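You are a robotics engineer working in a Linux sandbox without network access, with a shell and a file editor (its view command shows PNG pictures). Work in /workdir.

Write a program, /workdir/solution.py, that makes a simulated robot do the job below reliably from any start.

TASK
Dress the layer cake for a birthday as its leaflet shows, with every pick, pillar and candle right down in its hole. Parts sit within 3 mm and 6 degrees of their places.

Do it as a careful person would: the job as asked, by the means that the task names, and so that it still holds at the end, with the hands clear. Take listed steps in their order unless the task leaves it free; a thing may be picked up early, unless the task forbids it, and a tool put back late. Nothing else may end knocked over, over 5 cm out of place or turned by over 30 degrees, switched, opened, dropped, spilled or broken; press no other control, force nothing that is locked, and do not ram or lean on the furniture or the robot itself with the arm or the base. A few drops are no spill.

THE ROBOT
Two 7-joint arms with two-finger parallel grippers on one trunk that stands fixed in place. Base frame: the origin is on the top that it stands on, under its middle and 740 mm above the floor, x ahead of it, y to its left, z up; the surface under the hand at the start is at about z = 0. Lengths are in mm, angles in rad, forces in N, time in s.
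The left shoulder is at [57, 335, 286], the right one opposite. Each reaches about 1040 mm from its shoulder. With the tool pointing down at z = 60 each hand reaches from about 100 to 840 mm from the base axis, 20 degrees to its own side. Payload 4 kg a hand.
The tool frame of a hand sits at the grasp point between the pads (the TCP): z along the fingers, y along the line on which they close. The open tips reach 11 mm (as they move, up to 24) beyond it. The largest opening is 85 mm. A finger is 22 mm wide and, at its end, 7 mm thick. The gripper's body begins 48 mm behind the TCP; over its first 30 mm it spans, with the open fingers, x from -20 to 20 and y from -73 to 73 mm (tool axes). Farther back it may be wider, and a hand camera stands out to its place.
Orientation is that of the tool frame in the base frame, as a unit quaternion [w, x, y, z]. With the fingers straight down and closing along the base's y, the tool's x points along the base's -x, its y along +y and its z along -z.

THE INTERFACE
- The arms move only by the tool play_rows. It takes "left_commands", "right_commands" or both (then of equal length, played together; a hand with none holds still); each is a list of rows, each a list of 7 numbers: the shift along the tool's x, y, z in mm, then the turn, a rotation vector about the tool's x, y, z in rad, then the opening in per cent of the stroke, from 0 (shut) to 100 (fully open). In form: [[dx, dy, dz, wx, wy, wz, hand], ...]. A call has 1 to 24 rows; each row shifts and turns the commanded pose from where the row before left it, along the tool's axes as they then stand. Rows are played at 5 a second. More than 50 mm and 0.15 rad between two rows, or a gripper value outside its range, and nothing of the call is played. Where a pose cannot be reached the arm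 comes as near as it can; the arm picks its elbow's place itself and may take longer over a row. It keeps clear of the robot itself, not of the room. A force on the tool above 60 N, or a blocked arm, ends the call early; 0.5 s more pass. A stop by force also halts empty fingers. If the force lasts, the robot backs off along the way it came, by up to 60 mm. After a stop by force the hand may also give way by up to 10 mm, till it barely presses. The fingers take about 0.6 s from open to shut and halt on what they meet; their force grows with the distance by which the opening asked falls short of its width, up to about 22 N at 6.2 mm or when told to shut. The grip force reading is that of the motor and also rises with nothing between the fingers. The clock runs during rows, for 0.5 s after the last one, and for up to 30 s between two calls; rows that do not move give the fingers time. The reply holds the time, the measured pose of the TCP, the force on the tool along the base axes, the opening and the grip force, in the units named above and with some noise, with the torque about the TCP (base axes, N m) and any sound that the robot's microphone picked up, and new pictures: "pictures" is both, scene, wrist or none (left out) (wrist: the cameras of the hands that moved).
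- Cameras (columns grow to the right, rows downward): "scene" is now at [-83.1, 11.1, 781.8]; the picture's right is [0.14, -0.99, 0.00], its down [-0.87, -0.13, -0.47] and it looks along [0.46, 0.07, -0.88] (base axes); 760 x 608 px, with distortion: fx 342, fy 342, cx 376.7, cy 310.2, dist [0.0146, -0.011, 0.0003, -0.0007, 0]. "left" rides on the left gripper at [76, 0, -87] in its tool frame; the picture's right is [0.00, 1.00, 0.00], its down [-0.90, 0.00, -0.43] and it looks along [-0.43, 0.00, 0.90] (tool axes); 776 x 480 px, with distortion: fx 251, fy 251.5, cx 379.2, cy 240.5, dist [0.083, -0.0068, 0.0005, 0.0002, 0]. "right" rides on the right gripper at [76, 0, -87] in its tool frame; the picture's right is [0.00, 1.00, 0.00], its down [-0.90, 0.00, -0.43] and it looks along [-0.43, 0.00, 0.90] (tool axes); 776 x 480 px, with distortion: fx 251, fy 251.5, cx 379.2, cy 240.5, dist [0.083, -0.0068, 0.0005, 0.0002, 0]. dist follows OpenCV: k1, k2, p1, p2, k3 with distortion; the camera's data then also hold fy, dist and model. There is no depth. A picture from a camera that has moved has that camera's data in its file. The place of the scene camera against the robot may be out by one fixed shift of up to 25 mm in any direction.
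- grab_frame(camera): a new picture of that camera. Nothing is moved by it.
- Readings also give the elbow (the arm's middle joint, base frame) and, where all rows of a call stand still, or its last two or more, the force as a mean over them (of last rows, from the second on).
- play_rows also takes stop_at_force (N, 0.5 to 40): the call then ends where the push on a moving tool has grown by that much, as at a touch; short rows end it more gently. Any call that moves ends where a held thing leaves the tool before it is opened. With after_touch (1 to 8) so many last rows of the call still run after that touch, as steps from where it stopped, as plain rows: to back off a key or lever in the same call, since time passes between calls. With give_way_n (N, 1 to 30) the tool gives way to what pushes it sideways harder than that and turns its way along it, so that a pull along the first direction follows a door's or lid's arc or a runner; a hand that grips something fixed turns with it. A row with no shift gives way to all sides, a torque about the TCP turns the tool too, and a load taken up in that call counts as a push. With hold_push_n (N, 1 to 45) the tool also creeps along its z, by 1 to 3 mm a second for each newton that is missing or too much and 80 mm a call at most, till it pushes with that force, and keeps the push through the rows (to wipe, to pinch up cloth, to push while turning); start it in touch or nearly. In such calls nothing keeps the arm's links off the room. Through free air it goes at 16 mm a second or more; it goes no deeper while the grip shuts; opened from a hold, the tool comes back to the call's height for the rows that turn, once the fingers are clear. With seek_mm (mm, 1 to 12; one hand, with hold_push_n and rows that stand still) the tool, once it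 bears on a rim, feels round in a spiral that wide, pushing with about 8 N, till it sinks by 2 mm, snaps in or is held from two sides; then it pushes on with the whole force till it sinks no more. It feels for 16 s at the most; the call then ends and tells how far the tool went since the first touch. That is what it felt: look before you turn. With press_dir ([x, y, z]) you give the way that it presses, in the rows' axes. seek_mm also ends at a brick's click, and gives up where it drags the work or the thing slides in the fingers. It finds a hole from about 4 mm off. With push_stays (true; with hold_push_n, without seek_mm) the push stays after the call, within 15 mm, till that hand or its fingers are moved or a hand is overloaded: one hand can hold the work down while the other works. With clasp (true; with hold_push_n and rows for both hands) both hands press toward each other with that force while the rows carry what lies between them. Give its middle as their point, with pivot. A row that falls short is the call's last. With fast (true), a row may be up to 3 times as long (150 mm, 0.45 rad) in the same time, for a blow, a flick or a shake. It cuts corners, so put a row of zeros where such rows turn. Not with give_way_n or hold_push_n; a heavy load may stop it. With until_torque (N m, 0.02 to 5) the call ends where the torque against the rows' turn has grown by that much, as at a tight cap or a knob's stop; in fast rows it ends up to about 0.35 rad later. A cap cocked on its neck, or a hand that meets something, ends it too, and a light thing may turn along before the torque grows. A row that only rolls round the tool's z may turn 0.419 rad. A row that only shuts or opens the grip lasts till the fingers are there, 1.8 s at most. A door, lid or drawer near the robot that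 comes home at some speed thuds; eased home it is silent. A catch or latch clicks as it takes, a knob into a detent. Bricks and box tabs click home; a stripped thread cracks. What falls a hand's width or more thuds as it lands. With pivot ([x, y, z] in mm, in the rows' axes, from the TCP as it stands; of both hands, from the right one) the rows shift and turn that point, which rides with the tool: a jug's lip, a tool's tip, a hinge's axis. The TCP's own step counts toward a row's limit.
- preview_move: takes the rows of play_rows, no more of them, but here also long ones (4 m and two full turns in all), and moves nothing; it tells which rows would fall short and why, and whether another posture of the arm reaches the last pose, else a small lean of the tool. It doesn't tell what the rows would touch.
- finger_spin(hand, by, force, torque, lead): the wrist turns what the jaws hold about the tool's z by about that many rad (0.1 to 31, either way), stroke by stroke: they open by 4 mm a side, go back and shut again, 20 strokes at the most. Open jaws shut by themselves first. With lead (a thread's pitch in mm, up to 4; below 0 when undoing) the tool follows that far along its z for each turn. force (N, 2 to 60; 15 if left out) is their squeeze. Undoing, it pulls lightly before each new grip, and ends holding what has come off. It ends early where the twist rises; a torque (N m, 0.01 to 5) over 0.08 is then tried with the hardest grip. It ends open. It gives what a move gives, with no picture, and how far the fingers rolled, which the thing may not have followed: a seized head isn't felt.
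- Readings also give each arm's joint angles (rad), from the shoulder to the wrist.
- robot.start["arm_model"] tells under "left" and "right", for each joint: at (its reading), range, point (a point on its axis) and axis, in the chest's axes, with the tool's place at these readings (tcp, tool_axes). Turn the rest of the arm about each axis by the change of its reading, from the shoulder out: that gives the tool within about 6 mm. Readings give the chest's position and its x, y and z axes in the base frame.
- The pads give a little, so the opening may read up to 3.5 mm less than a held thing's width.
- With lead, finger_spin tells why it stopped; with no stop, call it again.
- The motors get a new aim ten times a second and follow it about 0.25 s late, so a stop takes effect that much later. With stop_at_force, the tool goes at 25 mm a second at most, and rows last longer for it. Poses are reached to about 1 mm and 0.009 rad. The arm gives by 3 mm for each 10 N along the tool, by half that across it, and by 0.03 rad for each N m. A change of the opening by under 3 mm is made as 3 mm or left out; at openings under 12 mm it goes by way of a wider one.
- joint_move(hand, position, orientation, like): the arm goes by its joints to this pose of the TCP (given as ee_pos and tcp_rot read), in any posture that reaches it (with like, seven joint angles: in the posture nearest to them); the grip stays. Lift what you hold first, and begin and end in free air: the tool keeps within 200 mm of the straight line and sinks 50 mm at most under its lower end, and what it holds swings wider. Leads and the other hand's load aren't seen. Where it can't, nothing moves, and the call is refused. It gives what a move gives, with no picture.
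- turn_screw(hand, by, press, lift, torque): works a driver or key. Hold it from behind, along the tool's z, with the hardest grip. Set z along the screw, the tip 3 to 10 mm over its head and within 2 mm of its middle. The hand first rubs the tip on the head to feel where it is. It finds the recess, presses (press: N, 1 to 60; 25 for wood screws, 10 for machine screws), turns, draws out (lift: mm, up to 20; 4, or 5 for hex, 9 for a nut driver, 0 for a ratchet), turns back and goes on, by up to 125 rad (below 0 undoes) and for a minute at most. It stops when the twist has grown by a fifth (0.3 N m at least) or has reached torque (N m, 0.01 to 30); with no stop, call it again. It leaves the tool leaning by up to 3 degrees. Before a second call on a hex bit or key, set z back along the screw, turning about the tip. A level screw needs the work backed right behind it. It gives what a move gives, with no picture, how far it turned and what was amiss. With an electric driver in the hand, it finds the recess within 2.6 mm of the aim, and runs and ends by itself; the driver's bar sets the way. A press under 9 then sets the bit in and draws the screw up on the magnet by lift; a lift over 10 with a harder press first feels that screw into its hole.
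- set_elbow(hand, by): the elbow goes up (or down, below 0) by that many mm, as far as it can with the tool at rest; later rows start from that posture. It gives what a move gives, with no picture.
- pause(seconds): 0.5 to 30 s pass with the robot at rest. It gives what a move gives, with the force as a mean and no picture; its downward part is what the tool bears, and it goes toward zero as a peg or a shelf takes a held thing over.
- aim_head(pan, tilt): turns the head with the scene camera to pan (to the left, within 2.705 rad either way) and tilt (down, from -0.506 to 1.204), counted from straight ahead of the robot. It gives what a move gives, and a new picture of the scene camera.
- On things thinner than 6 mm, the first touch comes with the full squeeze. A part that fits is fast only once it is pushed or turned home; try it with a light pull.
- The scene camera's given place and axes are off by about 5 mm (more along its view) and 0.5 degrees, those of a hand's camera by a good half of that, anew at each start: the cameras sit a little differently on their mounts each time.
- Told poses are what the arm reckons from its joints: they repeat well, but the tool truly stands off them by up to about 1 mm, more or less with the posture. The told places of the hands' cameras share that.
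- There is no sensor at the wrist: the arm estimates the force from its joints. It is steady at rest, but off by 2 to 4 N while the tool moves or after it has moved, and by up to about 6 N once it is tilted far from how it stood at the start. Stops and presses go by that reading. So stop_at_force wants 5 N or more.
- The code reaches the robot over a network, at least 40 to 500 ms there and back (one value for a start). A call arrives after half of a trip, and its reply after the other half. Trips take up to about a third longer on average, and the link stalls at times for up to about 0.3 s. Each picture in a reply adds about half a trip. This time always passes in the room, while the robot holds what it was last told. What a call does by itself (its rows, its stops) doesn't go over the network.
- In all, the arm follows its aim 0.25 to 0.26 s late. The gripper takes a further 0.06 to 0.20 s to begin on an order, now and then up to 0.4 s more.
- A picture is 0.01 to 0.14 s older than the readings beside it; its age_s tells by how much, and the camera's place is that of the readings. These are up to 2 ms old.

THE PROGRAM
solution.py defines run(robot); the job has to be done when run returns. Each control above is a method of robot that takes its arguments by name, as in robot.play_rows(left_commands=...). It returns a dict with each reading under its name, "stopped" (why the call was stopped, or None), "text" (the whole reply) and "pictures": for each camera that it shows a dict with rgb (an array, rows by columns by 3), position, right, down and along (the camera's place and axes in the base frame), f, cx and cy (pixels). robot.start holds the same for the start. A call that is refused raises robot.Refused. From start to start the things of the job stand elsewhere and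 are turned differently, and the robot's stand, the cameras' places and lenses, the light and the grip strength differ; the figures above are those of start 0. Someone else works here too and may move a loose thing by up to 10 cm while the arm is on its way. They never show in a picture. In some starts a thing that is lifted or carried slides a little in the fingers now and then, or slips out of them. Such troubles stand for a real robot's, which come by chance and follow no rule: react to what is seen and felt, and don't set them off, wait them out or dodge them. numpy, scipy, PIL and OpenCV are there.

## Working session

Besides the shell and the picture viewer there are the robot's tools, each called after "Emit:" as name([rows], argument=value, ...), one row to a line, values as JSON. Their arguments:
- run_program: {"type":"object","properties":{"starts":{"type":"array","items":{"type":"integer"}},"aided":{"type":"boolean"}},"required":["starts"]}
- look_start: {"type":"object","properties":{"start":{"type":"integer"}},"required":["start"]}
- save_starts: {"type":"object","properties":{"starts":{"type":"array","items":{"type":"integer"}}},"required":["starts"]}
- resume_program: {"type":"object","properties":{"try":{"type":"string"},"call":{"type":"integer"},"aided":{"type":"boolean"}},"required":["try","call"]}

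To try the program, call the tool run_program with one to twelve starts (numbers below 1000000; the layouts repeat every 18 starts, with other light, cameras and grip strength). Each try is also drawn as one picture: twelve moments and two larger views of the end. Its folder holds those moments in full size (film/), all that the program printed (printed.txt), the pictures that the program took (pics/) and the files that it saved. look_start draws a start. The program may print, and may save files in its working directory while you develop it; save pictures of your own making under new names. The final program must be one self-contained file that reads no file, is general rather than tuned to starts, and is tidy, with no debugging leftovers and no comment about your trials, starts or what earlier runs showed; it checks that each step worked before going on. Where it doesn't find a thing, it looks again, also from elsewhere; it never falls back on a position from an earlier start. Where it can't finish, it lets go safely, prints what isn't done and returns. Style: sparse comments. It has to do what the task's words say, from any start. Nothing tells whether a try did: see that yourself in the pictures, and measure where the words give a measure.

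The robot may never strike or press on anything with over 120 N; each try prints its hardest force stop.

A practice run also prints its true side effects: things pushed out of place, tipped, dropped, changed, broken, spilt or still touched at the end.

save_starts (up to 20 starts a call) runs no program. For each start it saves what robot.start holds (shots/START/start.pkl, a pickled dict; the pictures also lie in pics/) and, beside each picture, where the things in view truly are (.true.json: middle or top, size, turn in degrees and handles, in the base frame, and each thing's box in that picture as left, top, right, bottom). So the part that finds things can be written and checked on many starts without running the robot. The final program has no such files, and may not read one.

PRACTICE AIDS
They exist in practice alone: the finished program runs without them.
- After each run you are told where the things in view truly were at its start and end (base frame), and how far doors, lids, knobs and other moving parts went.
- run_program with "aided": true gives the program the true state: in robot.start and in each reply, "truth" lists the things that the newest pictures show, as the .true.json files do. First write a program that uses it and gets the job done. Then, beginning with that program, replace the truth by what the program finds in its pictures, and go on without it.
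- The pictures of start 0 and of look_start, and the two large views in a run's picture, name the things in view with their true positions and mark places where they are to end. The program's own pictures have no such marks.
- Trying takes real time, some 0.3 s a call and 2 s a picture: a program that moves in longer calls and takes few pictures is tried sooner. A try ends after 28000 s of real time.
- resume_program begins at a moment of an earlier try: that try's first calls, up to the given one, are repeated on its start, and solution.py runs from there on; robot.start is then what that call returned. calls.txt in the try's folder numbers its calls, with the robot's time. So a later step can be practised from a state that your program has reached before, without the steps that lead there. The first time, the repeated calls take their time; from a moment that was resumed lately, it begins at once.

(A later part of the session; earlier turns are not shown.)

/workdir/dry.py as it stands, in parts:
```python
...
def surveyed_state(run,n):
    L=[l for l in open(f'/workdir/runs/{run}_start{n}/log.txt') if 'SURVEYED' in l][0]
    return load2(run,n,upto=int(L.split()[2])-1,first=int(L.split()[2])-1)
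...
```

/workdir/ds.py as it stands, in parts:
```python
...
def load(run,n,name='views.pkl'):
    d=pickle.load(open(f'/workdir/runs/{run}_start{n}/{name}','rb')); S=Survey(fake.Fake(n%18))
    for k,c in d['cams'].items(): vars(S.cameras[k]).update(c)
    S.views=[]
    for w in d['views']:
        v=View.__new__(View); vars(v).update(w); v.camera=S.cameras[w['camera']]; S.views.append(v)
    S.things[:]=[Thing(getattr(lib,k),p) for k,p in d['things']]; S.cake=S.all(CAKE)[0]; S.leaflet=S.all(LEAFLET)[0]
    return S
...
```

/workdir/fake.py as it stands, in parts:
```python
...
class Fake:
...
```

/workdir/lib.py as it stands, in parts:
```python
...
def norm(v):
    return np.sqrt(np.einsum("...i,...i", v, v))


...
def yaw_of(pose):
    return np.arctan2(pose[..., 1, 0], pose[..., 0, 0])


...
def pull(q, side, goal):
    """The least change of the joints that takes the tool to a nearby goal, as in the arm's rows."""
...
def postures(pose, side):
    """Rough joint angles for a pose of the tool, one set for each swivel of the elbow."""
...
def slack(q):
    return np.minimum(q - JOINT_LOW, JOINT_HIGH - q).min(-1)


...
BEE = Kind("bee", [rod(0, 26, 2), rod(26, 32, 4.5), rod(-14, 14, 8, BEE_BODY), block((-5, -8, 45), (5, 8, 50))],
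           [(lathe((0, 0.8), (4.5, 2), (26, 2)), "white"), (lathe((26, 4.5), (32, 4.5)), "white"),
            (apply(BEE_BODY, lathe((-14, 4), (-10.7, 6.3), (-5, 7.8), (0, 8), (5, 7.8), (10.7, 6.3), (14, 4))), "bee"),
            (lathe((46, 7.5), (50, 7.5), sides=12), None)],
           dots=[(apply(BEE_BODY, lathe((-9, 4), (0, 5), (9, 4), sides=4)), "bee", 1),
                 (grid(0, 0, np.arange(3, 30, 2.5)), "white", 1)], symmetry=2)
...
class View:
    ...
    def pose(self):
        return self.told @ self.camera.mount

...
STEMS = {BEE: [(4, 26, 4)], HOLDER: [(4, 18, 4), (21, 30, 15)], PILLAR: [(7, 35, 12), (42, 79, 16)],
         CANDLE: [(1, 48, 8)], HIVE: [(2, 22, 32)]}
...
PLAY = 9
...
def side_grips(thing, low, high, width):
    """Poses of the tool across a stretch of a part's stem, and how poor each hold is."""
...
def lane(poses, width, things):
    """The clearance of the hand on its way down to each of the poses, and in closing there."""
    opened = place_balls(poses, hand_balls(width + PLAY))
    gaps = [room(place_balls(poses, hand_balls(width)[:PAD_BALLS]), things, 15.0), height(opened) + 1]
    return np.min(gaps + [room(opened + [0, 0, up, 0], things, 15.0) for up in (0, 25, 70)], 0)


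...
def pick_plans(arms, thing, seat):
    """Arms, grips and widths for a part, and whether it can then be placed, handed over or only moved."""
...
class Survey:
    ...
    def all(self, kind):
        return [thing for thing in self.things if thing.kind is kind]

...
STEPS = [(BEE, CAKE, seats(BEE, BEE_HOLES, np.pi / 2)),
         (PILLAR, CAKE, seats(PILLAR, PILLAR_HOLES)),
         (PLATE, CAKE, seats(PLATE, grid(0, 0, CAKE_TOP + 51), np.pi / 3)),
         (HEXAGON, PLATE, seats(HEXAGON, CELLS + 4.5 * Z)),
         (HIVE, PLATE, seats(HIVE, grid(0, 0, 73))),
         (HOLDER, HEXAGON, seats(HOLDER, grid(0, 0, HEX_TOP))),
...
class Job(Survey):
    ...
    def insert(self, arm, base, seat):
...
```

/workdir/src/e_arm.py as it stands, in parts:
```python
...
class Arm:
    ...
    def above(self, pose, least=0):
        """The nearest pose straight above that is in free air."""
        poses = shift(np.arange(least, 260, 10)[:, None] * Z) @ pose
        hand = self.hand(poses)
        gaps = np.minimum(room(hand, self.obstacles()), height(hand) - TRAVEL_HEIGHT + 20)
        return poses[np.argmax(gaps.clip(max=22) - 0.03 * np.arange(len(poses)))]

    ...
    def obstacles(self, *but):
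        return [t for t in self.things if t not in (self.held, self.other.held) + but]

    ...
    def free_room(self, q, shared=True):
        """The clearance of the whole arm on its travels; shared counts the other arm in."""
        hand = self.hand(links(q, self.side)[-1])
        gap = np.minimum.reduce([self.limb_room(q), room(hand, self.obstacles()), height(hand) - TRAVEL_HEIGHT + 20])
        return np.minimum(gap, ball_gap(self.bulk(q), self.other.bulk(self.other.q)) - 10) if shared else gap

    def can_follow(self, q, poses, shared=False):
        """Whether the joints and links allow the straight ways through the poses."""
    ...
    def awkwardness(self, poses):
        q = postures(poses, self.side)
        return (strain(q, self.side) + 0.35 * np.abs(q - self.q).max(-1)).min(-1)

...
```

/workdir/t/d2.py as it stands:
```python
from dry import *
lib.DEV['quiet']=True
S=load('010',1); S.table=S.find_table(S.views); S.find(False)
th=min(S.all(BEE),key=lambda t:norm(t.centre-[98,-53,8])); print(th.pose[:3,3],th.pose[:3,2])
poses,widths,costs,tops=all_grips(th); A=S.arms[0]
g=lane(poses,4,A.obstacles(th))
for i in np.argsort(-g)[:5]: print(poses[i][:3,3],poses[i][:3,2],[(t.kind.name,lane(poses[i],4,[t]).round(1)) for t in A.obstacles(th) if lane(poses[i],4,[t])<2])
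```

```bash
cd /workdir && cat src/h_job.py; cat xlog.py dry.py fake.py build.py
```

```text
# ---------------------------------------------------------------- the job

def seats(kind, mouths, yaw=0.0):
    return upright(*(mouths - DEPTH[kind] * Z).T, np.arctan2(mouths[:, 1], mouths[:, 0]) + yaw)


# The leaflet's steps: the kind of part, what bears it, and its poses on that.
STEPS = [(BEE, CAKE, seats(BEE, BEE_HOLES, np.pi / 2)),
         (PILLAR, CAKE, seats(PILLAR, PILLAR_HOLES)),
         (PLATE, CAKE, seats(PLATE, grid(0, 0, CAKE_TOP + 51), np.pi / 3)),
         (HEXAGON, PLATE, seats(HEXAGON, CELLS + 4.5 * Z)),
         (HIVE, PLATE, seats(HIVE, grid(0, 0, 73))),
         (HOLDER, HEXAGON, seats(HOLDER, grid(0, 0, HEX_TOP))),
         (CANDLE, HOLDER, seats(CANDLE, grid(0, 0, 33)))]
# The openings by which the fingers close on a soft cake.
GENTLY = (52, 48.5, 45)
# Where to try, around the measured place, for a hole that was missed.
PROBES = np.vstack([np.zeros((2, 3)), ring(0, 1.1, 4), ring(0, 1.9, 4, phase=np.pi / 4)])
HOVER = 25


def misplacement(kind, pose, seat):
    """How far a part is off its seat, where 1 is the most that may pass."""
    middle = shift(kind.centre)
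    error = untwist(inv(seat @ middle) @ pose @ middle)
    note("  off", error[:3], np.degrees(error[3:]))  #dev
    lean = 0.055 if kind in (PLATE, HEXAGON) else 0.14
    return max(norm(error[:2]) / 2.4, abs(error[2]) / 2.2, norm(error[3:5]) / lean, bool(kind.symmetry) * abs(error[5]) / 0.075)


class Job(Survey):
    def confirm(self, thing, view):
        """Measures a loose part and its neighbours anew."""
        there = self.refit(thing, [view])
        if thing.merit < SURE - 0.1 and thing.level is not None and thing.kind in STEMS:
            there = self.reconsider(thing, view)
        if not there:
            for stand in self.all(BIG_RACK) + self.all(SMALL_RACK):
                if distance(thing.pose[:3, 3], [stand]) < -3:
                    self.things.remove(stand)
            self.lose(thing)
            raise Trouble(f"the {thing.kind.name} is not where it was")
        known = len(self.things)
        self.review(view, thing)
        if len(self.things) < known:
            self.views.append(view)
            self.find(False, 1)
        for other in self.around(thing):
            if other.kind in COUNTS and not other.placed and distance(thing.centre, [other]) < 50:
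                self.refit(other, [view], 2.0)

    def inspect(self, thing):
        """Looks at a part till it has been seen well from two sides."""
        for _ in range(2):
            close = [view for view in thing.views if view.scale(thing.centre) > 0.9]
            ways = np.array([unit(view.eye - thing.centre) for view in close]).reshape(-1, 3)
            if close and (thing.kind not in STEMS or thing.merit > SURE - 0.1 and (ways @ ways.T).min() < 0.92):
                return
            near = np.vstack([thing.centre, apply(thing.pose, thing.kind.balls[::5, :3])])
            self.confirm(thing, self.look(near, 170, 25, apart=close, but=[thing]))

    def pick(self, thing, seat):
        """Takes a part up; returns the arm that has it."""
        with contextlib.suppress(NoWay):
            self.inspect(thing)
        for arm, goal, width, use in pick_plans(self.arms, thing, seat):
            arm.opening = width + PLAY
            if arm.try_travel(np.array([arm.above(goal, 75), goal])):
                break
        else:
            raise NoWay(f"the {thing.kind.name} can't be gripped where it is")
        planned = inv(goal) @ thing.pose
        note("  plan", arm.name, use, "w", width, "gap %.1f" % lane(goal, width, arm.obstacles(thing)), goal[:3, 2], planned[:3, 3], planned[:3, 2])  #dev
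        for level in (75, 35):
            arm.move(shift(level * Z) @ goal, 20, stop_at_force=10)
            self.confirm(thing, self.snap(arm)[0])
            goal = follow(goal, planned, thing)
            if lane(goal, width, arm.obstacles(thing)) < 0.3 or norm(untwist(inv(arm.pose) @ goal)[3:]) > 0.25:
                raise NoWay(f"the {thing.kind.name} lies otherwise than it seemed")
        arm.move(shift(12 * Z) @ goal, 5, stop_at_force=7)
        aim = arm.settle(goal, 12, 0.7)
        arm.follow(line(arm.aim, aim, 2.5), stop_at_force=6)
        for opening in GENTLY if thing.kind is HEXAGON else [0]:
            arm.set_opening(opening)
        note("  closed", arm.width, untwist(inv(goal) @ arm.pose)[:3], arm.force, truth(thing))  #dev
        if not max(width - 5, 2) < arm.width < width + 4 and thing.kind is not HEXAGON:
            arm.set_opening(width + PLAY)
            raise Trouble(f"the fingers missed the {thing.kind.name}")
        arm.hold(thing, use)
        arm.follow(line(aim, shift(45 * Z) @ aim, 8))
        arm.rise()
        self.check_hold(arm)
        return arm

    def check_hold(self, arm):
        thing = arm.held
        gone = arm.width < 2
        if thing.kind is HEXAGON:
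            gone = self.fit_grip(arm, self.snap(arm), loose(1.5, 0.05))[1] < 0.45
        if gone:
            arm.held = None
            self.lose(thing)
            raise Trouble(f"the {thing.kind.name} has left the fingers")

    def measure_grip(self, arm, views, doubt):
        grip, match = self.fit_grip(arm, views, np.array(doubt))
        if match < 0.3 + 0.12 * (arm.held.kind is HEXAGON):
            raise Trouble(f"the {arm.held.kind.name} can't be made out in the hand")
        arm.grip, arm.held.pose = grip, arm.pose @ grip

    def hand_over(self, giver):
        thing, taker = giver.held, giver.other
        width = TOP_GRIP[thing.kind][1]

        def grips():
            free = receiving_grips(thing.kind, giver.grip, giver.width)
            if not len(free):
                raise NoWay(f"the other hand can't get at the {thing.kind.name}")
            return free

        def ways(give, take):
            return np.array([give, give @ shift(-70 * Z)]), np.array([take @ shift(-60 * Z), take])

        taker.opening = width + 2 * PLAY
        for give, take in meetings(giver, taker, grips(), self.cake):
            out, into = ways(give, take)
            if taker.posture_for(into) is not None and giver.try_travel(out):
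                break
        else:
            raise NoWay("the hands find no place to meet")
        taker.travel(into, True)
        for standoff in (30, 0):
            self.check_hold(giver)
            self.measure_grip(giver, self.snap(taker, giver), (3, 1, 3, 0.15, 0.15, 0.15))
            options = thing.pose @ grips()
            take = options[norm(untwist(inv(take) @ options)[:, 3:]).argmin()]
            taker.move(take @ shift(-standoff * Z), 6, stop_at_force=8)
        taker.settle(take, 0, 0.7)
        taker.set_opening(0)
        note("  taken", taker.width, taker.force, giver.force, truth(thing))  #dev
        if taker.width < width - 6:
            taker.set_opening(width + 2 * PLAY)
            raise Trouble(f"the {taker.name} hand missed the {thing.kind.name}")
        giver.held = None
        giver.set_opening(giver.width + 14)
        taker.hold(thing, "place")
        giver.move(giver.pose @ shift(-70 * Z), 15)
        self.check_hold(taker)
        return taker

    def both_views(self, arm, base):
        """Pictures from both hands, made to agree on the thing that is to bear a part."""
        own, side = self.snap(arm, arm.other)
        if not self.refit(base, [own], 1.0):
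            raise Trouble(f"the {base.kind.name} is not where it was")
        seen = fit(base.kind, base.pose, [side], self.around(base), loose(1.5, 0.001), spans=(3, 2, 1.2, 0.8))[0]
        side.told = shift(base.pose[:3, 3] - seen[:3, 3]) @ side.told
        note("  side off", base.pose[:3, 3] - seen[:3, 3])  #dev
        return [own, side]

    def sight(self, arm, base, seat):
        """Measures the held part and its seat; returns the hand's pose with the part on that."""
        self.measure_grip(arm, self.both_views(arm, base), (2, 0.5, 2, 0.03, 0.08, 0.06))
        return nearest(arm.held, base.pose @ seat) @ inv(arm.grip)

    def line_up(self, arm, base, seat, goal):
        thing = arm.held
        for _ in range(3):
            arm.move(shift((DEPTH[thing.kind] + HOVER) * Z) @ goal, 8)
            last, goal = goal, self.sight(arm, base, seat)
            if lane(goal, TOP_GRIP[thing.kind][1], arm.obstacles()) < 0:
                raise Trouble(f"the {thing.kind.name} has slid in the fingers")
            step = untwist(inv(last) @ goal)
            if norm(step[:3]) < 2 and norm(step[3:]) < 0.04:
                break
        return goal

    def insert(self, arm, base, seat):
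        thing = arm.held
        kind, depth = thing.kind, DEPTH[thing.kind]
        goals = placings(arm, arm.grip, thing, base.pose @ seat)
        if not any(arm.try_travel(np.array([arm.above(goal, depth + 60), goal])) for goal in goals):
            raise NoWay(f"the {kind.name} can't be brought to its place")
        self.check_hold(arm)
        own = self.snap(arm)[0]
        if not self.refit(base, [own]):
            raise Trouble(f"the {base.kind.name} is not where it was")
        goal = nearest(thing, base.pose @ seat) @ inv(arm.grip)
        arm.move(shift((depth + HOVER) * Z) @ goal, 5, stop_at_force=8)
        mouth = (base.pose @ seat)[:3, 3] + depth * Z
        self.aim_camera(mouth + np.array([14, 5, 22, 32, 42])[:, None] * Z, 160, 56, apart=[own], but=[thing])
        for attempt, probe in enumerate(PROBES):
            goal = self.line_up(arm, base, seat, goal)
            arm.move(shift(probe + (depth + 5) * Z) @ goal, 5)
            aim = arm.settle(shift(probe) @ goal, depth + 5, 0.35)
            note("  tip", truth(thing))  #dev
            if self.press_home(arm, aim, depth):
                goal = self.sight(arm, base, seat)
                if misplacement(kind, thing.pose, goal @ arm.grip) < 1 + 0.1 * attempt:
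                    return self.release(arm)
            arm.follow(line(arm.aim, shift((depth + 12) * Z) @ aim, 6))
        raise Trouble(f"the {kind.name} does not go into its place")

    def press_home(self, arm, goal, depth):
        """Lowers a part in small steps at the rim of its hole and at the end; tells whether it got down."""
        level = arm.feel(goal, np.arange(depth + 4.2, max(depth - 4, 3), -0.8))
        if level is None and depth > 7:
            if arm.play(line(arm.aim, shift(3 * Z) @ goal, 1.5), stop_at_force=6):
                note("   stopped", arm.pose[2, 3] - goal[2, 3], arm.force)  #dev
                return arm.pose[2, 3] - goal[2, 3] < 3
        if level is None:
            level = arm.feel(goal, np.arange(2.4, -1 if arm.held.kind is HEXAGON else -3, -0.8))
        return level is None or level < 2

    def release(self, arm):
        thing, arm.held = arm.held, None
        thing.views, thing.level = [], None
        arm.set_opening(max(arm.width, TOP_GRIP[thing.kind][1]) + PLAY)
        arm.follow(line(arm.aim, shift(45 * Z) @ arm.aim, 9))

    def check_seat(self, thing, arm, base, seat):
        kind, views = thing.kind, self.both_views(arm, base)
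        goal, things = nearest(thing, base.pose @ seat), self.around(thing)
        thing.pose, match, _ = fit(kind, goal, views, things, loose(2, 0.08), exact=2)
        note("  seated %.2f n %d" % (match, _), truth(thing))  #dev
        if match < 0.3 or misplacement(kind, thing.pose, goal) > 0.9 + 0.1 * thing.failures:
            raise Trouble(f"the {kind.name} does not sit in its place")
        thing.pose, thing.placed = goal, True
        base.riders.append(thing)

    def put_down(self, arm):
        """Lays the held part on a free place of the table."""
        thing = arm.held
        spots = self.table.points[::23]
        gaps = distance(spots + 10 * Z, arm.obstacles(), far=200.0) - thing.kind.radius
        costs = (norm(spots - self.cake.pose[:3, 3]) / 150 + np.abs(norm(spots) - 420) / 80 - gaps.clip(max=70) / 25
                 + 10 * (gaps < 25) + 3 * (norm(np.abs(spots[:, :2]) - shoulder(1)[:2]) < 220))
        lying = shift(-thing.centre) @ thing.pose
        if arm.pose[2, 2] > -0.45:
            lying = turn("y", np.pi) @ arm.grip
        parts = shift(spots[np.argsort(costs)[:30]])[:, None] @ turn("z", rad(np.arange(0, 360, 30))) @ lying
        poses = parts.reshape(-1, 4, 4) @ inv(arm.grip)
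        poses = shift((0.5 - height(arm.hand(poses[0]))) * Z) @ poses
        poses = poses[room(arm.hand(poses), arm.obstacles()) > 15]
        for goal in poses[np.argsort(arm.awkwardness(poses))[:30]]:
            if arm.try_travel(np.array([arm.above(goal), goal])):
                arm.move(shift(15 * Z) @ goal, 5, stop_at_force=8)
                arm.play(line(arm.aim, goal, 1.5), stop_at_force=5)
                self.lose(thing)
                self.release(arm)
                return arm.rise()
        raise NoWay(f"there is no free place for the {thing.kind.name}")

    def recover(self):
        """Brings both hands into free air and out of the scene camera's sight of the cake."""
        for arm in self.arms:
            if arm.other.held and ball_gap(arm.hand(arm.pose), arm.other.hand(arm.other.pose)) < 25:
                arm.move(arm.pose @ shift(-70 * Z), 15)
        for arm in self.arms:
            arm.rise()
            if arm.held:
                self.check_hold(arm)
        if self.cake:
            self.clear_sight()

    def choose(self, kind):
        """The part to take next: one that has got onto the cake, or else the one with the most room."""
        if kind in self.missing():
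            self.search([kind, RACK_SEATS.get(kind, [kind])[0]], 16, True)
        parts = [thing for thing in self.all(kind) if not thing.placed]
        if not parts:
            raise Trouble(f"no {kind.name} is to be seen")
        thing = max(parts, key=lambda part: (distance(part.centre, self.around(part)) - 100 * part.failures
                                             + 600 * (part.centre[2] > CAKE_TOP - 10)))
        note("==", kind.name, truth(thing))  #dev
        thing.failures += 1
        return thing

    def mount(self, kind, base, seat):
        self.views = [self.overview()]
        self.track_cake(self.views[0])
        arm = next((arm for arm in self.arms if arm.held), None) or self.pick(self.choose(kind), base.pose @ seat)
        thing = arm.held
        arm.tries += 1
        if arm.use == "move" or arm.tries > 2:
            self.put_down(arm)
            raise Trouble(f"the {kind.name} has to be gripped anew")
        if arm.use == "hand over":
            arm = self.hand_over(arm)
        self.insert(arm, base, seat)
        self.check_seat(thing, arm, base, seat)

    def insist(self, action, tries):
        """Tries a step till it works, and leaves the hands in free air."""
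        for _ in range(tries):
            try:
                for arm in self.arms:
                    arm.rise()
                return action()
            except (Trouble, ValueError, IndexError) as trouble:
                last = trouble
                note("!! ", trouble if isinstance(trouble, Trouble) else traceback.format_exc())  #dev
            for _ in range(3):
                with contextlib.suppress(Trouble):
                    self.recover()
                    break
        raise Trouble(last)

    def finish(self):
        """Leaves both hands empty and clear of the cake."""
        for arm in self.arms:
            if arm.held:
                self.put_down(arm)
        self.recover()


def follow(goal, planned, thing):
    """The grip that keeps its place on a part whose pose has been measured anew."""
    part = thing.pose if thing.kind.symmetry else frame(thing.pose[:3, 3], thing.pose[:3, 2], (goal @ planned)[:3, 0])
    moved = part @ inv(planned)
    return shift(Z * max(goal[2, 3] - moved[2, 3], 0) * (goal[2, 3] < 32)) @ moved


def nearest(thing, seat):
    """The seat, turned by the part's symmetry to where the part stands now."""
    angle = yaw_of(inv(seat) @ thing.pose)
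    return seat @ turn("z", angle - (wrap(angle, 2 * np.pi / thing.kind.symmetry) if thing.kind.symmetry else 0))


def run(robot):
    job = Job(robot)
    watch(job)  #dev
    done = 0
    try:
        job.insist(job.get_bearings, 4)
        job.insist(lambda: job.search(COUNTS, 14, False), 3)
        surveyed(job)  #dev
        for kind, bearer, poses in STEPS:
            for base in job.all(bearer):
                for seat in poses:
                    job.insist(lambda: job.mount(kind, base, seat), 12)
            done += 1
    except Trouble as trouble:
        print(f"Not done: {', '.join(step[0].name for step in STEPS[done:])} ({trouble}).")
    with contextlib.suppress(Trouble):
        job.insist(job.finish, 3)
import pickle,time,traceback,os
np.set_printoptions(precision=1,suppress=True,linewidth=200)
DEV=dict(job=None,truth=[],t=0,log=None,n=0,calls=0,quiet=False)
def note(*a):
    s=' '.join(str(x) for x in a)
    if DEV['log']: DEV['log'].write('%4d %3d %3d %s\n'%(DEV['t'],DEV['calls'],DEV['n'],s)); DEV['log'].flush()
    elif not DEV['quiet']: print(s)
def kname(kind): return next(k for k,v in globals().items() if v is kind)
def record(S,views,reply):
    if not DEV['log']: return
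    for w in views:
        d={k:v for k,v in vars(w).items() if k not in('rgb','colours','camera','raw')}
        d.update(camera=w.camera.name,jpg=cv2.imencode('.jpg',w.raw[...,::-1],[cv2.IMWRITE_JPEG_QUALITY,97,cv2.IMWRITE_JPEG_SAMPLING_FACTOR,cv2.IMWRITE_JPEG_SAMPLING_FACTOR_444])[1])
        st=dict(view=d,cams={k:dict(vars(c)) for k,c in S.cameras.items()},things=[(kname(t.kind),t.pose.copy(),t.placed) for t in S.things],
                arms=[dict(pose=a.pose,q=a.q,width=a.width,grip=a.grip,held=S.things.index(a.held) if a.held in S.things else None) for a in S.arms],truth=reply.get('truth'),t=DEV['t'])
        with open('views.pkl','ab') as f: pickle.dump(st,f)
        DEV['n']+=1
def change(a,b,kind):
    return 'd %s %s'%(apply(b,kind.centre[None])[0]-apply(a,kind.centre[None])[0],np.degrees(a[:3,:3]@untwist(inv(a)@b)[3:]))
def truth(th):
    c=th.centre; s='at %s yaw %.0f tilt %.0f'%(c,np.degrees(yaw_of(th.pose)),np.degrees(np.arccos(th.pose[2,2].clip(-1,1))))
    tr=[t for t in DEV['truth'] or [] if t['name'].split()[-1]==th.kind.name.split()[-1] and t['name']!='layer cake']
    if tr:
        t=min(tr,key=lambda t:norm(c-t['centre']))
        if norm(c-t['centre'])<40: s+=' TRUE %s yaw %s tilt %s'%(np.array(t['centre'])-c,t['yaw'],t['tilt'])
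    return s
class Spy:
    def __init__(s,r): s.r=r; s.Refused=r.Refused; s.start=r.start
    def __getattr__(s,k):
        def f(**a):
            try: o=getattr(s.r,k)(**a)
            except s.Refused as e: note('REFUSED',k,e); raise
            DEV['calls']+=1; DEV['t']=o.get('time',DEV['t'])
            if o.get('truth'): DEV['truth']=o['truth']
            if o.get('stopped'): note('STOP',k,o['stopped'])
            return o
        return f
def watch(job):
    DEV.update(job=job,log=open('log.txt','w'))
    job.robot=Spy(job.robot)
    for a in job.arms: a.robot=job.robot
    record(job,job.views,job.robot.start)
def surveyed(job):
    note('SURVEYED missing',[k.name for k in job.missing()],'cpu',round(time.process_time()))
    for c in job.cameras.values(): note(c.name,untwist(c.mount)*[1,1,1,1e3,1e3,1e3])
    if os.path.exists('/workdir/ONLY_SURVEY'): raise Trouble('survey only')
import lib,fake,time,sys
from ds import *
def surveyed_state(run,n):
    L=[l for l in open(f'/workdir/runs/{run}_start{n}/log.txt') if 'SURVEYED' in l][0]
    return load2(run,n,upto=int(L.split()[2])-1,first=int(L.split()[2])-1)
def dry(S,n,steps=None,verbose=False):
    F=fake.Fake(n%18); J=Job(F); J.things[:]=S.things; J.cake,J.leaflet=S.cake,S.leaflet; J.cake.placed=True
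    c=J.all(NEXT_PLACE)[0].pose[:3,3]; fixed=[J.things[0],J.leaflet]
    J.table=Floor(0,lambda p:(distance(p+12*Z,fixed)>-6)&(norm(p)<850)&((p>c+12)&(p<c+WORK_PLACE))[...,:2].all(-1))
    for k in J.cameras: vars(J.cameras[k]).update(vars(S.cameras[k]))
    rep=F.rep
    def rep2():
        o=rep(); o['pictures']=dict(o['pictures'])
        for a in J.arms:
            T=links(F.q[a.name],a.side)[-1]@CAMERA_IN_HAND; o['pictures'][a.name]=dict(o['pictures'][a.name],position=T[:3,3],along=T[:3,2],right=T[:3,0])
            if F.w[a.name]<1: o[a.name+'_gripper_width']=a.width if a.held else a.before-(18 if a.other.held else 9)
            else: a.before=round(F.w[a.name])
        return o
    F.rep=rep2
    lib.fit=lambda kind,pose,*a,**k:(pose,.8,100); lib.agreement=lambda *a:(.8,1); J.track_cake=lambda v:False
    J.search=lambda *a:None; J.lose=lambda t:None
    Arm.feel=lambda s,goal,h: s.play(goal[None]) if len(h) and h[-1]<0 else None
    log=[]; lib.note=lambda *a: (log.append(' '.join(map(str,a))), verbose and log[-1][:6] in('== bee','  plan') +('',) and print(log[-1][:150]), log[-1][:2]=='!!' and print(log[-1]))
    for kind,bearer,poses in steps or STEPS:
        for base in J.all(bearer):
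            for seat in poses:
                t,c=F.t,time.process_time()
                try: J.insist(lambda:J.mount(kind,base,seat),5)
                except Trouble as e: print('FAIL %s %s'%(kind.name,e))
                if verbose: print('   %s t %.0f cpu %.1f'%(kind.name,F.t-t,time.process_time()-c),F.n)
    J.insist(J.finish,2); print(n,'end',round(F.t),[a.pose[:3,3].round() for a in J.arms],'cpu',round(time.process_time()))
    return log,F
if __name__=='__main__':
    n=int(sys.argv[2]); dry(surveyed_state(sys.argv[1],n),n,verbose=len(sys.argv)>3)
import numpy as np,pickle
from scipy.spatial.transform import Rotation
import lib
class Fake:
    class Refused(Exception): pass
    def __init__(s,start=0):
        s.start=pickle.load(open(f'/workdir/shots/{start}/start.pkl','rb')); s.t=0; s.n={}
        s.q={k:np.array(s.start[k+'_joint angles']) for k in('left','right')}; s.w={'left':85,'right':85}
    def rep(s):
        o=dict(stopped=None,time=s.t,text='',pictures=s.start['pictures'])
        for k,sd in(('left',1),('right',-1)):
            T=lib.links(s.q[k],sd)[-1]; o[k+'_ee_pos']=T[:3,3]; o[k+'_tcp_rot']=np.roll(Rotation.from_matrix(T[:3,:3]).as_quat(),1); o[k+'_joint angles']=s.q[k]; o[k+'_gripper_width']=s.w[k]; o[k+'_ft_force']=[0,0,0]
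        return o
    def play_rows(s,left_commands=None,right_commands=None,**kw):
        for k,sd,rows in(('left',1,left_commands),('right',-1,right_commands)):
            if rows:
                T=lib.links(s.q[k],sd)[-1]
                for r in rows:
                    assert np.linalg.norm(r[:3])<=50 and np.linalg.norm(r[3:6])<=.15,r
                    T=T@lib.twist(np.array(r[:6])); s.q[k]=lib.pull(s.q[k],sd,T); s.w[k]=r[6]*.85
                s.t+=.5+.2*len(rows)
        s.n['rows']=s.n.get('rows',0)+1
        return s.rep()
    def joint_move(s,hand,position,orientation,like): s.t+=1+2.9*np.abs(s.q[hand]-like).max(); s.q[hand]=np.array(like); s.n['jm']=s.n.get('jm',0)+1; return s.rep()
    def pause(s,seconds): s.t+=seconds; return s.rep()
    def grab_frame(s,camera): s.n['pic']=s.n.get('pic',0)+1; return s.rep()
import glob,sys,re
src=''.join(open(f).read() for f in sorted(glob.glob('/workdir/src/[a-y]_*.py')))
dev=src+'\n\n'+open('/workdir/xlog.py').read()
open('/workdir/lib.py','w').write(dev)
mode=sys.argv[1] if len(sys.argv)>1 else ''
if mode=='dev': open('/workdir/solution.py','w').write(dev+''.join(open(f).read() for f in sys.argv[2:]))
if mode=='final': open('/workdir/solution.py','w').write(''.join(l for l in src.splitlines(True) if not l.rstrip().endswith('#dev')).rstrip('\n')+'\n')
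```

```bash
cd /workdir && python build.py dev && ls ONLY_SURVEY 2>/dev/null; cat ds.py; time python dry.py 013 90 v 2>&1 | tail -70
```

```text
from lib import *
import pickle,json
from geo import show
np.set_printoptions(precision=2,suppress=True,linewidth=200)
class Rb:
    def __init__(s,o): s.start=o
def start_views(n):
    o=pickle.load(open(f'/workdir/shots/{n}/start.pkl','rb')); arms=[Arm(Rb(o),k,[]) for k in('left','right')]
    return [View(Camera(k),o['pictures'][k],arms) for k in('scene','left','right')]
def truth(n): return json.load(open(f'/workdir/shots/{n}/pics/000_scene.true.json'))['things']
def overlay(v,kind,pose,things=(),k=3,half=None,img=None,label=''):
    c=apply(pose,kind.centre[None])[0]; u=v.project(c).round(); half=half or int(kind.radius*v.scale(c)*1.05+8)
    k=k if img is None else img/(2*half)
    im=cv2.resize(cv2.getRectSubPix(v.raw,(2*half,2*half),tuple(map(float,u-.5))),None,fx=k,fy=k,interpolation=cv2.INTER_CUBIC)
    p,n,col=outline(kind,pose,v,things)
    for a in (v.project(apply(pose,p))-u+half+.5)*k-.5: cv2.circle(im,tuple((a*16).round().astype(int).tolist()),10,(255,0,0),-1,cv2.LINE_AA,4)
    cv2.putText(im,label,(2,11),0,.4,(0,0,255),1); return im
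import lib,fake
def load(run,n,name='views.pkl'):
    d=pickle.load(open(f'/workdir/runs/{run}_start{n}/{name}','rb')); S=Survey(fake.Fake(n%18))
    for k,c in d['cams'].items(): vars(S.cameras[k]).update(c)
    S.views=[]
    for w in d['views']:
        v=View.__new__(View); vars(v).update(w); v.camera=S.cameras[w['camera']]; S.views.append(v)
    S.things[:]=[Thing(getattr(lib,k),p) for k,p in d['things']]; S.cake=S.all(CAKE)[0]; S.leaflet=S.all(LEAFLET)[0]
    return S
def report(S,n):
    out=[]
    for t in truth(n%18)[1:]:
        c=[x for x in S.things if x.kind.name.split()[-1]==t['name'].split()[-1] and x.kind is not CAKE]
        if not c: out.append(t['name']+' MISSING'); continue
        x=min(c,key=lambda x:norm(x.centre-t['centre'])); e=norm(x.centre-t['centre']); tl=np.degrees(np.arccos(x.pose[2,2].clip(-1,1)))
        if e>3.5 or abs(tl-t['tilt'])>8: out.append(f"{t['name']} {t['centre']} off {e:.0f} tilt {tl:.0f}/{t['tilt']}")
    return out
def mosaic(S,views=None,z=8,step=1.5,box=(-200,720,-620,680),marks=True):
    views=views or S.views
    xs=np.arange(box[1],box[0],-step); ys=np.arange(box[3],box[2],-step)
    P=stack(*np.meshgrid(xs,ys,indexing='ij'),z)
    E=Evidence(views,[t for t in S.things if t.kind in (TRUNK,CAKE,LEAFLET)]); best=np.zeros(P.shape[:2]); im=np.zeros(P.shape,np.uint8)
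    for v,f in zip(views,E.free):
        e=Evidence([],[]); e.views=[v]; e.free=[f]; s=e.sharpness(P)[0]; m=s>best; best[m]=s[m]; im[m]=(lookup(v.raw,v.project(P[m]))*v.camera.gain).clip(0,255)
    if marks:
        for t in S.things:
            if t.kind in COUNTS:
                px=lambda p:(int((box[3]-p[1])/step),int((box[1]-p[0])/step))
                cv2.circle(im,px(t.centre),int(t.kind.radius/step),(255,0,0),1); cv2.putText(im,t.kind.name[:3],px(t.centre+[0,-t.kind.radius,0]),0,.4,(0,0,255),1)
    return im
import glob
def stream(path):
    out=[]
    with open(path,'rb') as f:
        while True:
            try: out.append(pickle.load(f))
            except Exception: return out
def mkview(S,st):
    w=dict(st['view']); v=View.__new__(View); jpg=w.pop('jpg'); name=w.pop('camera'); vars(v).update(w); v.camera=S.cameras[name]; v.raw=cv2.imdecode(jpg,1)[...,::-1].copy(); return v
def load2(run,n,upto=None,fixed=False,first=0,cls=None):
    """state at record upto (inclusive), with views first..upto"""
    D=stream(f'/workdir/runs/{run}_start{n}/views.pkl'); D=D[:None if upto is None else upto+1]; st=D[-1]
    S=(cls or Survey)(fake.Fake(n%18))
    for k,c in st['cams'].items(): vars(S.cameras[k]).update(c)
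    S.views=[mkview(S,d) for d in D[first:]]
    S.things[:]=[]
    for k,p,pl in st['things']:
        if not fixed or k in('TRUNK','HEAD','CAKE','LEAFLET'): S.things.append(Thing(getattr(lib,k),p)); S.things[-1].placed=pl
    if S.all(CAKE): S.cake=S.all(CAKE)[0]; S.leaflet=S.all(LEAFLET)[0]
    for a,d in zip(S.arms,st['arms']):
        a.pose,a.q,a.width,a.grip=d['pose'],d['q'],d['width'],d['grip']; a.held=S.things[d['held']] if d['held'] is not None and not fixed else None
    S.D=D
    return S
def sheet(ims,cols,name='a'):
    h=max(i.shape[0] for i in ims); w=max(i.shape[1] for i in ims); ims=[np.pad(i,((0,h-i.shape[0]),(0,w-i.shape[1]),(0,0))) for i in ims]
    while len(ims)%cols: ims.append(0*ims[0])
    cv2.imwrite(f'/workdir/v/{name}.png',np.vstack([np.hstack(ims[i:i+cols]) for i in range(0,len(ims),cols)])[...,::-1])
def at(S,p,k=3,half=45,size=230):
    out=[]; p=np.array(p,float); th=min(S.things[4:],key=lambda t:norm(t.centre-p))
    sh=[v.shows(p+ring(0,6,6),[t for t in S.around() if t.kind not in STEMS]).mean()*v.scale(p) for v in S.views]
    for i in np.argsort(sh)[::-1][:k]:
        v=S.views[i]; out.append(overlay(v,th.kind,th.pose,S.around(th),half=int(half*v.scale(p)),img=size,label='%d %.2f %s'%(i,v.scale(p),th.kind.name))[:size,:size])
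    return out
== bee at [ 56.7  134.8    7.16] yaw -169 tilt 88
  plan right hand over w 4 gap 4.6 [-0.01  0.03 -1.  ] [-8.   -0.   21.88] [ 1. -0.  0.]
   bee t 76 cpu 2.3 {'pic': 1, 'rows': 42}
== bee at [168.63  21.52   9.11] yaw 19 tilt 70
  plan left hand over w 4 gap 2.1 [ 0.09  0.02 -1.  ] [-11.59   0.    24.99] [ 0.97  0.   -0.26]
   bee t 84 cpu 3.3 {'pic': 2, 'rows': 84, 'jm': 4}
== bee at [176.75 101.92   7.62] yaw 58 tilt 91
  plan right hand over w 4 gap 5.0 [-0.02  0.01 -1.  ] [-8.    0.   20.88] [ 1. -0.  0.]
   bee t 70 cpu 2.1 {'pic': 3, 'rows': 126, 'jm': 4}
== bee at [349.55 468.72   7.83] yaw -15 tilt 91
  plan left hand over w 4 gap 5.2 [ 0.    0.02 -1.  ] [-8.    0.   20.88] [1. 0. 0.]
   bee t 65 cpu 1.4 {'pic': 4, 'rows': 165, 'jm': 4}
== bee at [173.28 410.63   5.86] yaw 86 tilt 90
!!  the bee can't be gripped where it is
== bee at [253.78 526.08  23.  ] yaw 119 tilt 131
  plan left hand over w 4 gap 8.2 [-0.37 -0.27 -0.89] [-3.86  0.   15.35] [0.97 0.   0.26]
   bee t 85 cpu 3.0 {'pic': 6, 'rows': 208, 'jm': 9}
== bee at [173.28 410.63   5.86] yaw 86 tilt 90
!!  the bee can't be gripped where it is
== bee at [173.28 410.63   5.86] yaw 86 tilt 90
!!  the bee can't be gripped where it is
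== bee at [173.28 410.63   5.86] yaw 86 tilt 90
!!  the bee can't be gripped where it is
== bee at [173.28 410.63   5.86] yaw 86 tilt 90
!!  the bee can't be gripped where it is
== bee at [173.28 410.63   5.86] yaw 86 tilt 90
!!  the bee can't be gripped where it is
FAIL bee the bee can't be gripped where it is
   bee t 5 cpu 0.5 {'pic': 11, 'rows': 210, 'jm': 9}
  plan right hand over w 12 gap 8.3 [-0.01  0.01 -1.  ] [-18.   0.  20.] [1. 0. 0.]
   pillar t 73 cpu 2.4 {'pic': 12, 'rows': 250, 'jm': 9}
  plan left hand over w 12 gap 6.7 [-0.25  0.12 -0.96] [-17.39  -0.    16.34] [0.97 0.   0.26]
   pillar t 72 cpu 2.6 {'pic': 13, 'rows': 286, 'jm': 10}
  plan right place w 22 gap 15.0 [ 0. -0. -1.] [ 0.   -0.   94.26] [-0.  0. -1.]
   pillar t 54 cpu 2.2 {'pic': 14, 'rows': 317, 'jm': 10}
  plan left place w 12 gap 15.0 [ 0. -0. -1.] [ 0.   0.  64.5] [-0. -0. -1.]
   plate t 41 cpu 1.9 {'pic': 15, 'rows': 343, 'jm': 10}
  plan left place w 50 gap 15.0 [ 0.  0. -1.] [ 0.    0.   35.16] [-0. -0. -1.]
   hexagon cake t 42 cpu 1.9 {'pic': 16, 'rows': 373, 'jm': 10}
  plan left place w 50 gap 15.0 [ 0.  0. -1.] [ 0.    0.   35.16] [-0.  0. -1.]
   hexagon cake t 51 cpu 2.1 {'pic': 17, 'rows': 405, 'jm': 10}
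  plan left place w 50 gap 15.0 [-0.  0. -1.] [ 0.   -0.   35.16] [-0.  0. -1.]
   hexagon cake t 45 cpu 1.0 {'pic': 18, 'rows': 435, 'jm': 10}
  plan left place w 32 gap 6.9 [ 0. -0. -1.] [ 0.    0.   28.57] [-0. -0. -1.]
   hive t 40 cpu 1.5 {'pic': 19, 'rows': 463, 'jm': 10}
  plan left hand over w 4 gap 3.9 [-0.23 -0.11 -0.97] [ 0.55  0.   20.73] [ 0.97 -0.   -0.26]
   holder t 66 cpu 2.7 {'pic': 20, 'rows': 502, 'jm': 10}
  plan left hand over w 4 gap 6.6 [-0.   -0.01 -1.  ] [ 3.71  0.   20.88] [-1. -0.  0.]
   holder t 77 cpu 3.8 {'pic': 21, 'rows': 543, 'jm': 13}
!!  no holder is to be seen
!!  no holder is to be seen
!!  no holder is to be seen
!!  no holder is to be seen
!!  no holder is to be seen
FAIL holder no holder is to be seen
   holder t 9 cpu 0.2 {'pic': 26, 'rows': 546, 'jm': 13}
  plan left place w 8 gap 8.8 [-0. -0. -1.] [ 0.    0.   55.47] [-0.  0. -1.]
   candle t 53 cpu 2.3 {'pic': 27, 'rows': 574, 'jm': 15}
  plan right place w 8 gap 8.8 [ 0.  0. -1.] [ 0.    0.   55.47] [-0. -0. -1.]
   candle t 46 cpu 1.2 {'pic': 28, 'rows': 604, 'jm': 15}
90 end 1059 [array([473., 480., 340.]), array([ 473., -180.,  340.])] cpu 39
real	0m25.675s
user	0m34.533s
sys	0m4.971s
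```

```bash
cd /workdir && cat > t/d1.py <<'E'
import sys; sys.path.insert(0,'/workdir')
from dry import *
S=surveyed_state('013',90)
F=fake.Fake(0); J=Job(F); J.things[:]=S.things; J.cake,J.leaflet=S.cake,S.leaflet; J.cake.placed=True
th=min(J.all(BEE),key=lambda t:norm(t.centre-[173,410,6]))
print(th.pose)
for t in J.things[4:]:
    if norm(t.centre-th.centre)<220: print(t.kind.name,t.centre,np.degrees(yaw_of(t.pose)))
seat=J.cake.pose@STEPS[0][2][0]
P,c=side_grips(th,*STEMS[BEE][0]); print(len(P))
g=lane(P,4,J.arms[0].obstacles(th)); print((g>1).sum())
for a in J.arms:
    w=a.awkwardness(P); print(a.name,(w<25).sum(),((w<25)&(g>1)).sum())
n=0
for arm,goal,width,use in pick_plans(J.arms,th,seat):
    arm.opening=width+PLAY; poses=np.array([arm.above(goal,75),goal]); q=postures(poses[0],arm.side); q=pull(q[slack(q)>.17],arm.side,poses[0])
    n+=1
    if n<15: print(arm.name,use,goal[:3,2],poses[0][:3,3],len(q),arm.free_room(q,False).round() if len(q) else '',arm.can_follow(q,poses) if len(q) else '')
print(n)
E
python t/d1.py
```

```text
[[  0.07   0.     1.   148.34]
 [  1.    -0.01  -0.07 412.32]
 [  0.01   1.    -0.     5.95]
 [  0.     0.     0.     1.  ]]
rack [254.99 317.53  20.98] 176.2490278789461
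pillar [306.5  313.88  50.13] 0.011973606242871006
bee [349.55 468.72   7.83] -14.729512215148631
bee [173.28 410.63   5.86] 86.1265851611068
bee [253.78 526.08  23.  ] 119.30646749890553
pillar [281.46 478.74  12.24] -162.33770244088115
106
35
left 0 0
right 22 0
0
```

```bash
cd /workdir && for dz in 1 2; do sed "s/^print(th.pose)/th.pose[2,3]+=$dz/" t/d1.py > t/d2.py; python t/d2.py | tail -12; done
```

```text
rack [254.99 317.53  20.98] 176.2490278789461
pillar [306.5  313.88  50.13] 0.011973606242871006
bee [349.55 468.72   7.83] -14.729512215148631
bee [173.28 410.63   6.86] 86.1265851611068
bee [253.78 526.08  23.  ] 119.30646749890553
pillar [281.46 478.74  12.24] -162.33770244088115
206
71
left 0 0
right 54 0
0
pillar [281.46 478.74  12.24] -162.33770244088115
350
128
left 0 0
right 104 6
right hand over [-0.25  0.14 -0.96] [159.86 408.78 263.86] 0  
right hand over [-0.25  0.14 -0.96] [161.86 408.64 263.86] 0  
right hand over [-0.25  0.14 -0.96] [157.87 408.91 263.87] 0  
right hand over [-0.25  0.14 -0.96] [155.87 409.05 273.88] 0  
right hand over [-0.25  0.14 -0.96] [153.88 409.18 273.88] 0  
right hand over [-0.25  0.14 -0.96] [163.86 408.51 263.85] 0  
6
```

```bash
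cd /workdir && cat > t/d3.py <<'E'
import sys; sys.path.insert(0,'/workdir')
from ds import *
import json,glob
for n in range(18):
    seen={}
    for f in glob.glob(f'/workdir/shots/{n}/pics/*.true.json'):
        for t in json.load(open(f))['things']: seen[t['name']]=t
    out=[]
    for t in seen.values():
        c=np.array(t.get('centre',t.get('top')),float)
        d=norm(np.abs(c[:2])-[60,330])
        if d<230 and 'rack' not in t['name']: out.append('%s %s d%.0f yaw%s t%s'%(t['name'],c.astype(int).tolist(),d,t.get('yaw'),t.get('tilt')))
    print(n,len(seen),out)
E
python t/d3.py
```

```text
0 7 ['hexagon cake [164, -220, 18] d151 yaw29.0 t0', 'candle holder [202, -346, 8] d143 yaw116.0 t90']
1 7 ['hexagon cake [105, -216, 18] d123 yaw-115.0 t0']
2 7 ['hexagon cake [289, -351, 18] d230 yaw-150.0 t0']
3 7 ['hexagon cake [257, -428, 18] d220 yaw6.0 t0']
4 7 ['hexagon cake [287, -327, 18] d227 yaw-99.0 t0', 'sugar bee [73, 210, 8] d121 yaw-96.0 t90']
5 7 ['hexagon cake [160, -330, 18] d100 yaw0.0 t0', 'candle holder [233, -316, 8] d174 yaw-178.0 t90', 'sugar bee [122, 309, 19] d65 yaw171.0 t135']
6 7 ['candle holder [166, -315, 8] d107 yaw-4.0 t90']
7 7 ['hexagon cake [115, -164, 18] d175 yaw-100.0 t0']
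8 7 ['hexagon cake [199, -256, 18] d157 yaw99.0 t0']
9 7 ['hexagon cake [272, -419, 18] d230 yaw177.0 t0']
10 7 ['hexagon cake [195, -358, 18] d138 yaw123.0 t0', 'candle holder [120, -224, 8] d122 yaw136.0 t90', 'sugar bee [191, 275, 23] d142 yaw71.0 t180']
11 7 ['hexagon cake [115, -160, 18] d179 yaw85.0 t0', 'sugar bee [187, 359, 8] d130 yaw2.0 t90']
12 7 ['candle holder [204, -199, 8] d195 yaw-115.0 t90', 'birthday candle [146, -180, 36] d173 yaw-165.0 t0']
13 7 ['hexagon cake [157, -421, 18] d133 yaw-4.0 t0']
14 7 ['hexagon cake [266, -420, 18] d225 yaw-93.0 t0', 'candle holder [165, -301, 8] d109 yaw132.0 t90']
15 7 []
16 7 ['hexagon cake [238, -294, 18] d182 yaw-99.0 t0', 'sugar bee [254, 429, 8] d218 yaw136.0 t90']
17 7 ['hexagon cake [84, -237, 18] d96 yaw87.0 t0']
```

```bash
cd /workdir && cat > t/d3.py <<'E'
import sys; sys.path.insert(0,'/workdir')
from ds import *
import json,glob
for n in range(18):
    seen={}
    for f in glob.glob(f'/workdir/shots/{n}/pics/*.true.json'):
        for t in json.load(open(f))['things']: seen[t['name'],tuple(t.get('centre',t.get('top')))]=t
    out=[]
    for t in seen.values():
        c=np.array(t.get('centre',t.get('top')),float)
        d=norm(np.abs(c[:2])-[60,330])
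        if d<160 and 'rack' not in t['name']: out.append('%s %s d%.0f yaw%s t%s'%(t['name'].split()[-1],c.astype(int).tolist(),d,t.get('yaw'),t.get('tilt')))
    print(n,len(seen),out)
print(json.load(open('/workdir/shots/0/pics/000_scene.true.json')))
E
python t/d3.py; ls runs; for r in runs/011* runs/012*; do echo $r $(ls $r | tr '\n' ' '); done | head -3
```

```text
0 16 ['cake [164, -220, 18] d151 yaw29.0 t0', 'holder [202, -346, 8] d143 yaw116.0 t90']
1 16 ['holder [206, -287, 8] d152 yaw-90.0 t90', 'cake [105, -216, 18] d123 yaw-115.0 t0', 'bee [148, 249, 19] d120 yaw34.0 t135']
2 16 ['cake [189, -279, 18] d139 yaw-14.0 t0']
3 16 ['holder [164, -276, 8] d117 yaw-25.0 t90']
4 16 ['bee [73, 210, 8] d121 yaw-96.0 t90']
5 16 ['cake [24, -176, 18] d158 yaw62.0 t0', 'cake [160, -330, 18] d100 yaw0.0 t0', 'bee [122, 309, 19] d65 yaw171.0 t135']
6 16 ['holder [163, -422, 8] d138 yaw-78.0 t90', 'holder [166, -315, 8] d107 yaw-4.0 t90', 'bee [205, 289, 8] d151 yaw75.0 t90']
7 16 ['cake [155, -244, 18] d128 yaw-80.0 t0']
8 16 ['cake [199, -256, 18] d157 yaw99.0 t0', 'bee [68, 238, 8] d92 yaw-113.0 t90']
9 16 ['cake [119, -204, 18] d139 yaw-95.0 t0']
10 16 ['cake [195, -358, 18] d138 yaw123.0 t0', 'holder [120, -224, 8] d122 yaw136.0 t90', 'bee [191, 275, 23] d142 yaw71.0 t180']
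11 16 ['bee [187, 359, 8] d130 yaw2.0 t90']
12 16 []
13 16 ['cake [157, -421, 18] d133 yaw-4.0 t0']
14 16 ['holder [165, -301, 8] d109 yaw132.0 t90']
15 16 []
16 16 ['cake [148, -210, 18] d149 yaw63.0 t0', 'bee [162, 212, 8] d156 yaw-62.0 t90']
17 16 ['holder [178, -252, 8] d141 yaw48.0 t90', 'cake [84, -237, 18] d96 yaw87.0 t0']
{'time_s': 0.0, 'things': [{'name': 'layer cake', 'centre': [335.0, 60.0, 39.0], 'size': [250.0, 250.0, 78.0], 'yaw': -90.0, 'tilt': 0, 'foot_top_z': [0.0, 78.0], 'box': [329, 251, 427, 351]}, {'name': 'cake pillar', 'centre': [281.0, 478.0, 11.0], 'size': [22.0, 22.0, 86.0], 'yaw': -116.0, 'tilt': 91, 'foot_top_z': [-4.0, 25.0], 'box': [195, 287, 224, 316]}, {'name': 'cake pillar', 'centre': [307.0, 314.0, 50.0], 'size': [22.0, 22.0, 86.0], 'yaw': -94.0, 'tilt': 0, 'foot_top_z': [7.0, 93.0], 'box': [263, 279, 278, 298]}, {'name': 'cake pillar', 'centre': [387.0, 270.0, 11.0], 'size': [22.0, 22.0, 86.0], 'yaw': 38.0, 'tilt': 91, 'foot_top_z': [-1.0, 23.0], 'box': [286, 266, 319, 283]}, {'name': 'honeycomb plate', 'centre': [560.0, 385.0, 37.0], 'size': [154.0, 154.0, 73.0], 'yaw': -119.0, 'tilt': 0, 'foot_top_z': [0.0, 73.0], 'box': [250, 201, 304, 242]}, {'name': 'hexagon cake', 'centre': [262.0, -119.0, 18.0], 'size': [50.0, 58.0, 36.0], 'yaw': -102.0, 'tilt': 0, 'foot_top_z': [0.0, 36.0], 'box': [436, 324, 462, 351]}, {'name': 'candle holder', 'centre': [244.0, -297.0, 8.0], 'size': [16.0, 16.0, 33.0], 'yaw': 180.0, 'tilt': 90, 'foot_top_z': [0.0, 16.0], 'box': [516, 352, 532, 360]}, {'name': 'birthday candle', 'centre': [436.0, -116.0, 36.0], 'size': [8.0, 8.0, 59.0], 'yaw': -100.0, 'tilt': 0, 'foot_top_z': [6.0, 65.0], 'box': [450, 266, 456, 277]}, {'name': 'hexagon cake', 'centre': [146.0, -93.0, 18.0], 'size': [50.0, 58.0, 36.0], 'yaw': -114.0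, 'tilt': 0, 'foot_top_z': [0.0, 36.0], 'box': [420, 371, 448, 398]}, {'name': 'candle holder', 'centre': [409.0, -283.0, 8.0], 'size': [16.0, 16.0, 33.0], 'yaw': -93.0, 'tilt': 90, 'foot_top_z': [0.0, 16.0], 'box': [511, 290, 519, 303]}, {'name': 'birthday candle', 'centre': [427.0, -166.0, 36.0], 'size': [8.0, 8.0, 59.0], 'yaw': -100.0, 'tilt': 0, 'foot_top_z': [6.0, 65.0], 'box': [468, 272, 475, 282]}, {'name': 'hexagon cake', 'centre': [164.0, -220.0, 18.0], 'size': [50.0, 58.0, 36.0], 'yaw': 29.0, 'tilt': 0, 'foot_top_z': [0.0, 36.0], 'box': [478, 370, 505, 399]}, {'name': 'candle holder', 'centre': [202.0, -346.0, 8.0], 'size': [16.0, 16.0, 33.0], 'yaw': 116.0, 'tilt': 90, 'foot_top_z': [0.0, 16.0], 'box': [539, 369, 551, 384]}, {'name': 'birthday candle', 'centre': [418.0, -215.0, 36.0], 'size': [8.0, 8.0, 59.0], 'yaw': -100.0, 'tilt': 0, 'foot_top_z': [6.0, 65.0], 'box': [489, 277, 495, 287]}, {'name': 'sugar bee', 'centre': [175.0, 102.0, 8.0], 'size': [28.0, 16.0, 47.0], 'yaw': -122.0, 'tilt': 90, 'foot_top_z': [0.0, 16.0], 'box': [343, 351, 360, 368]}, {'name': 'sugar bee', 'centre': [248.0, 524.0, 8.0], 'size': [28.0, 16.0, 47.0], 'yaw': -68.0, 'tilt': 90, 'foot_top_z': [0.0, 16.0], 'box': [183, 300, 195, 317]}]}
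002_start1
003_start0
004_start0
005_start0
006_start0
007_start0
008_start0
009_start0
009_start18
009_start36
010_start1
010_start12
011_start54
011_start56
011_start57
011_start58
011_start59
011_start60
011_start61
011_start62
011_start63
012_start72
012_start73
012_start74
012_start75
012_start76
012_start77
013_start87
013_start90
014_start0
014_start10
014_start3
015_start0
015_start1
015_start10
015_start3
runs/011_start54 log.txt pics printed.txt solution.py views.pkl
runs/011_start56 log.txt pics printed.txt solution.py views.pkl
runs/011_start57 calls.txt film film.png log.txt pics printed.txt solution.py views.pkl
```

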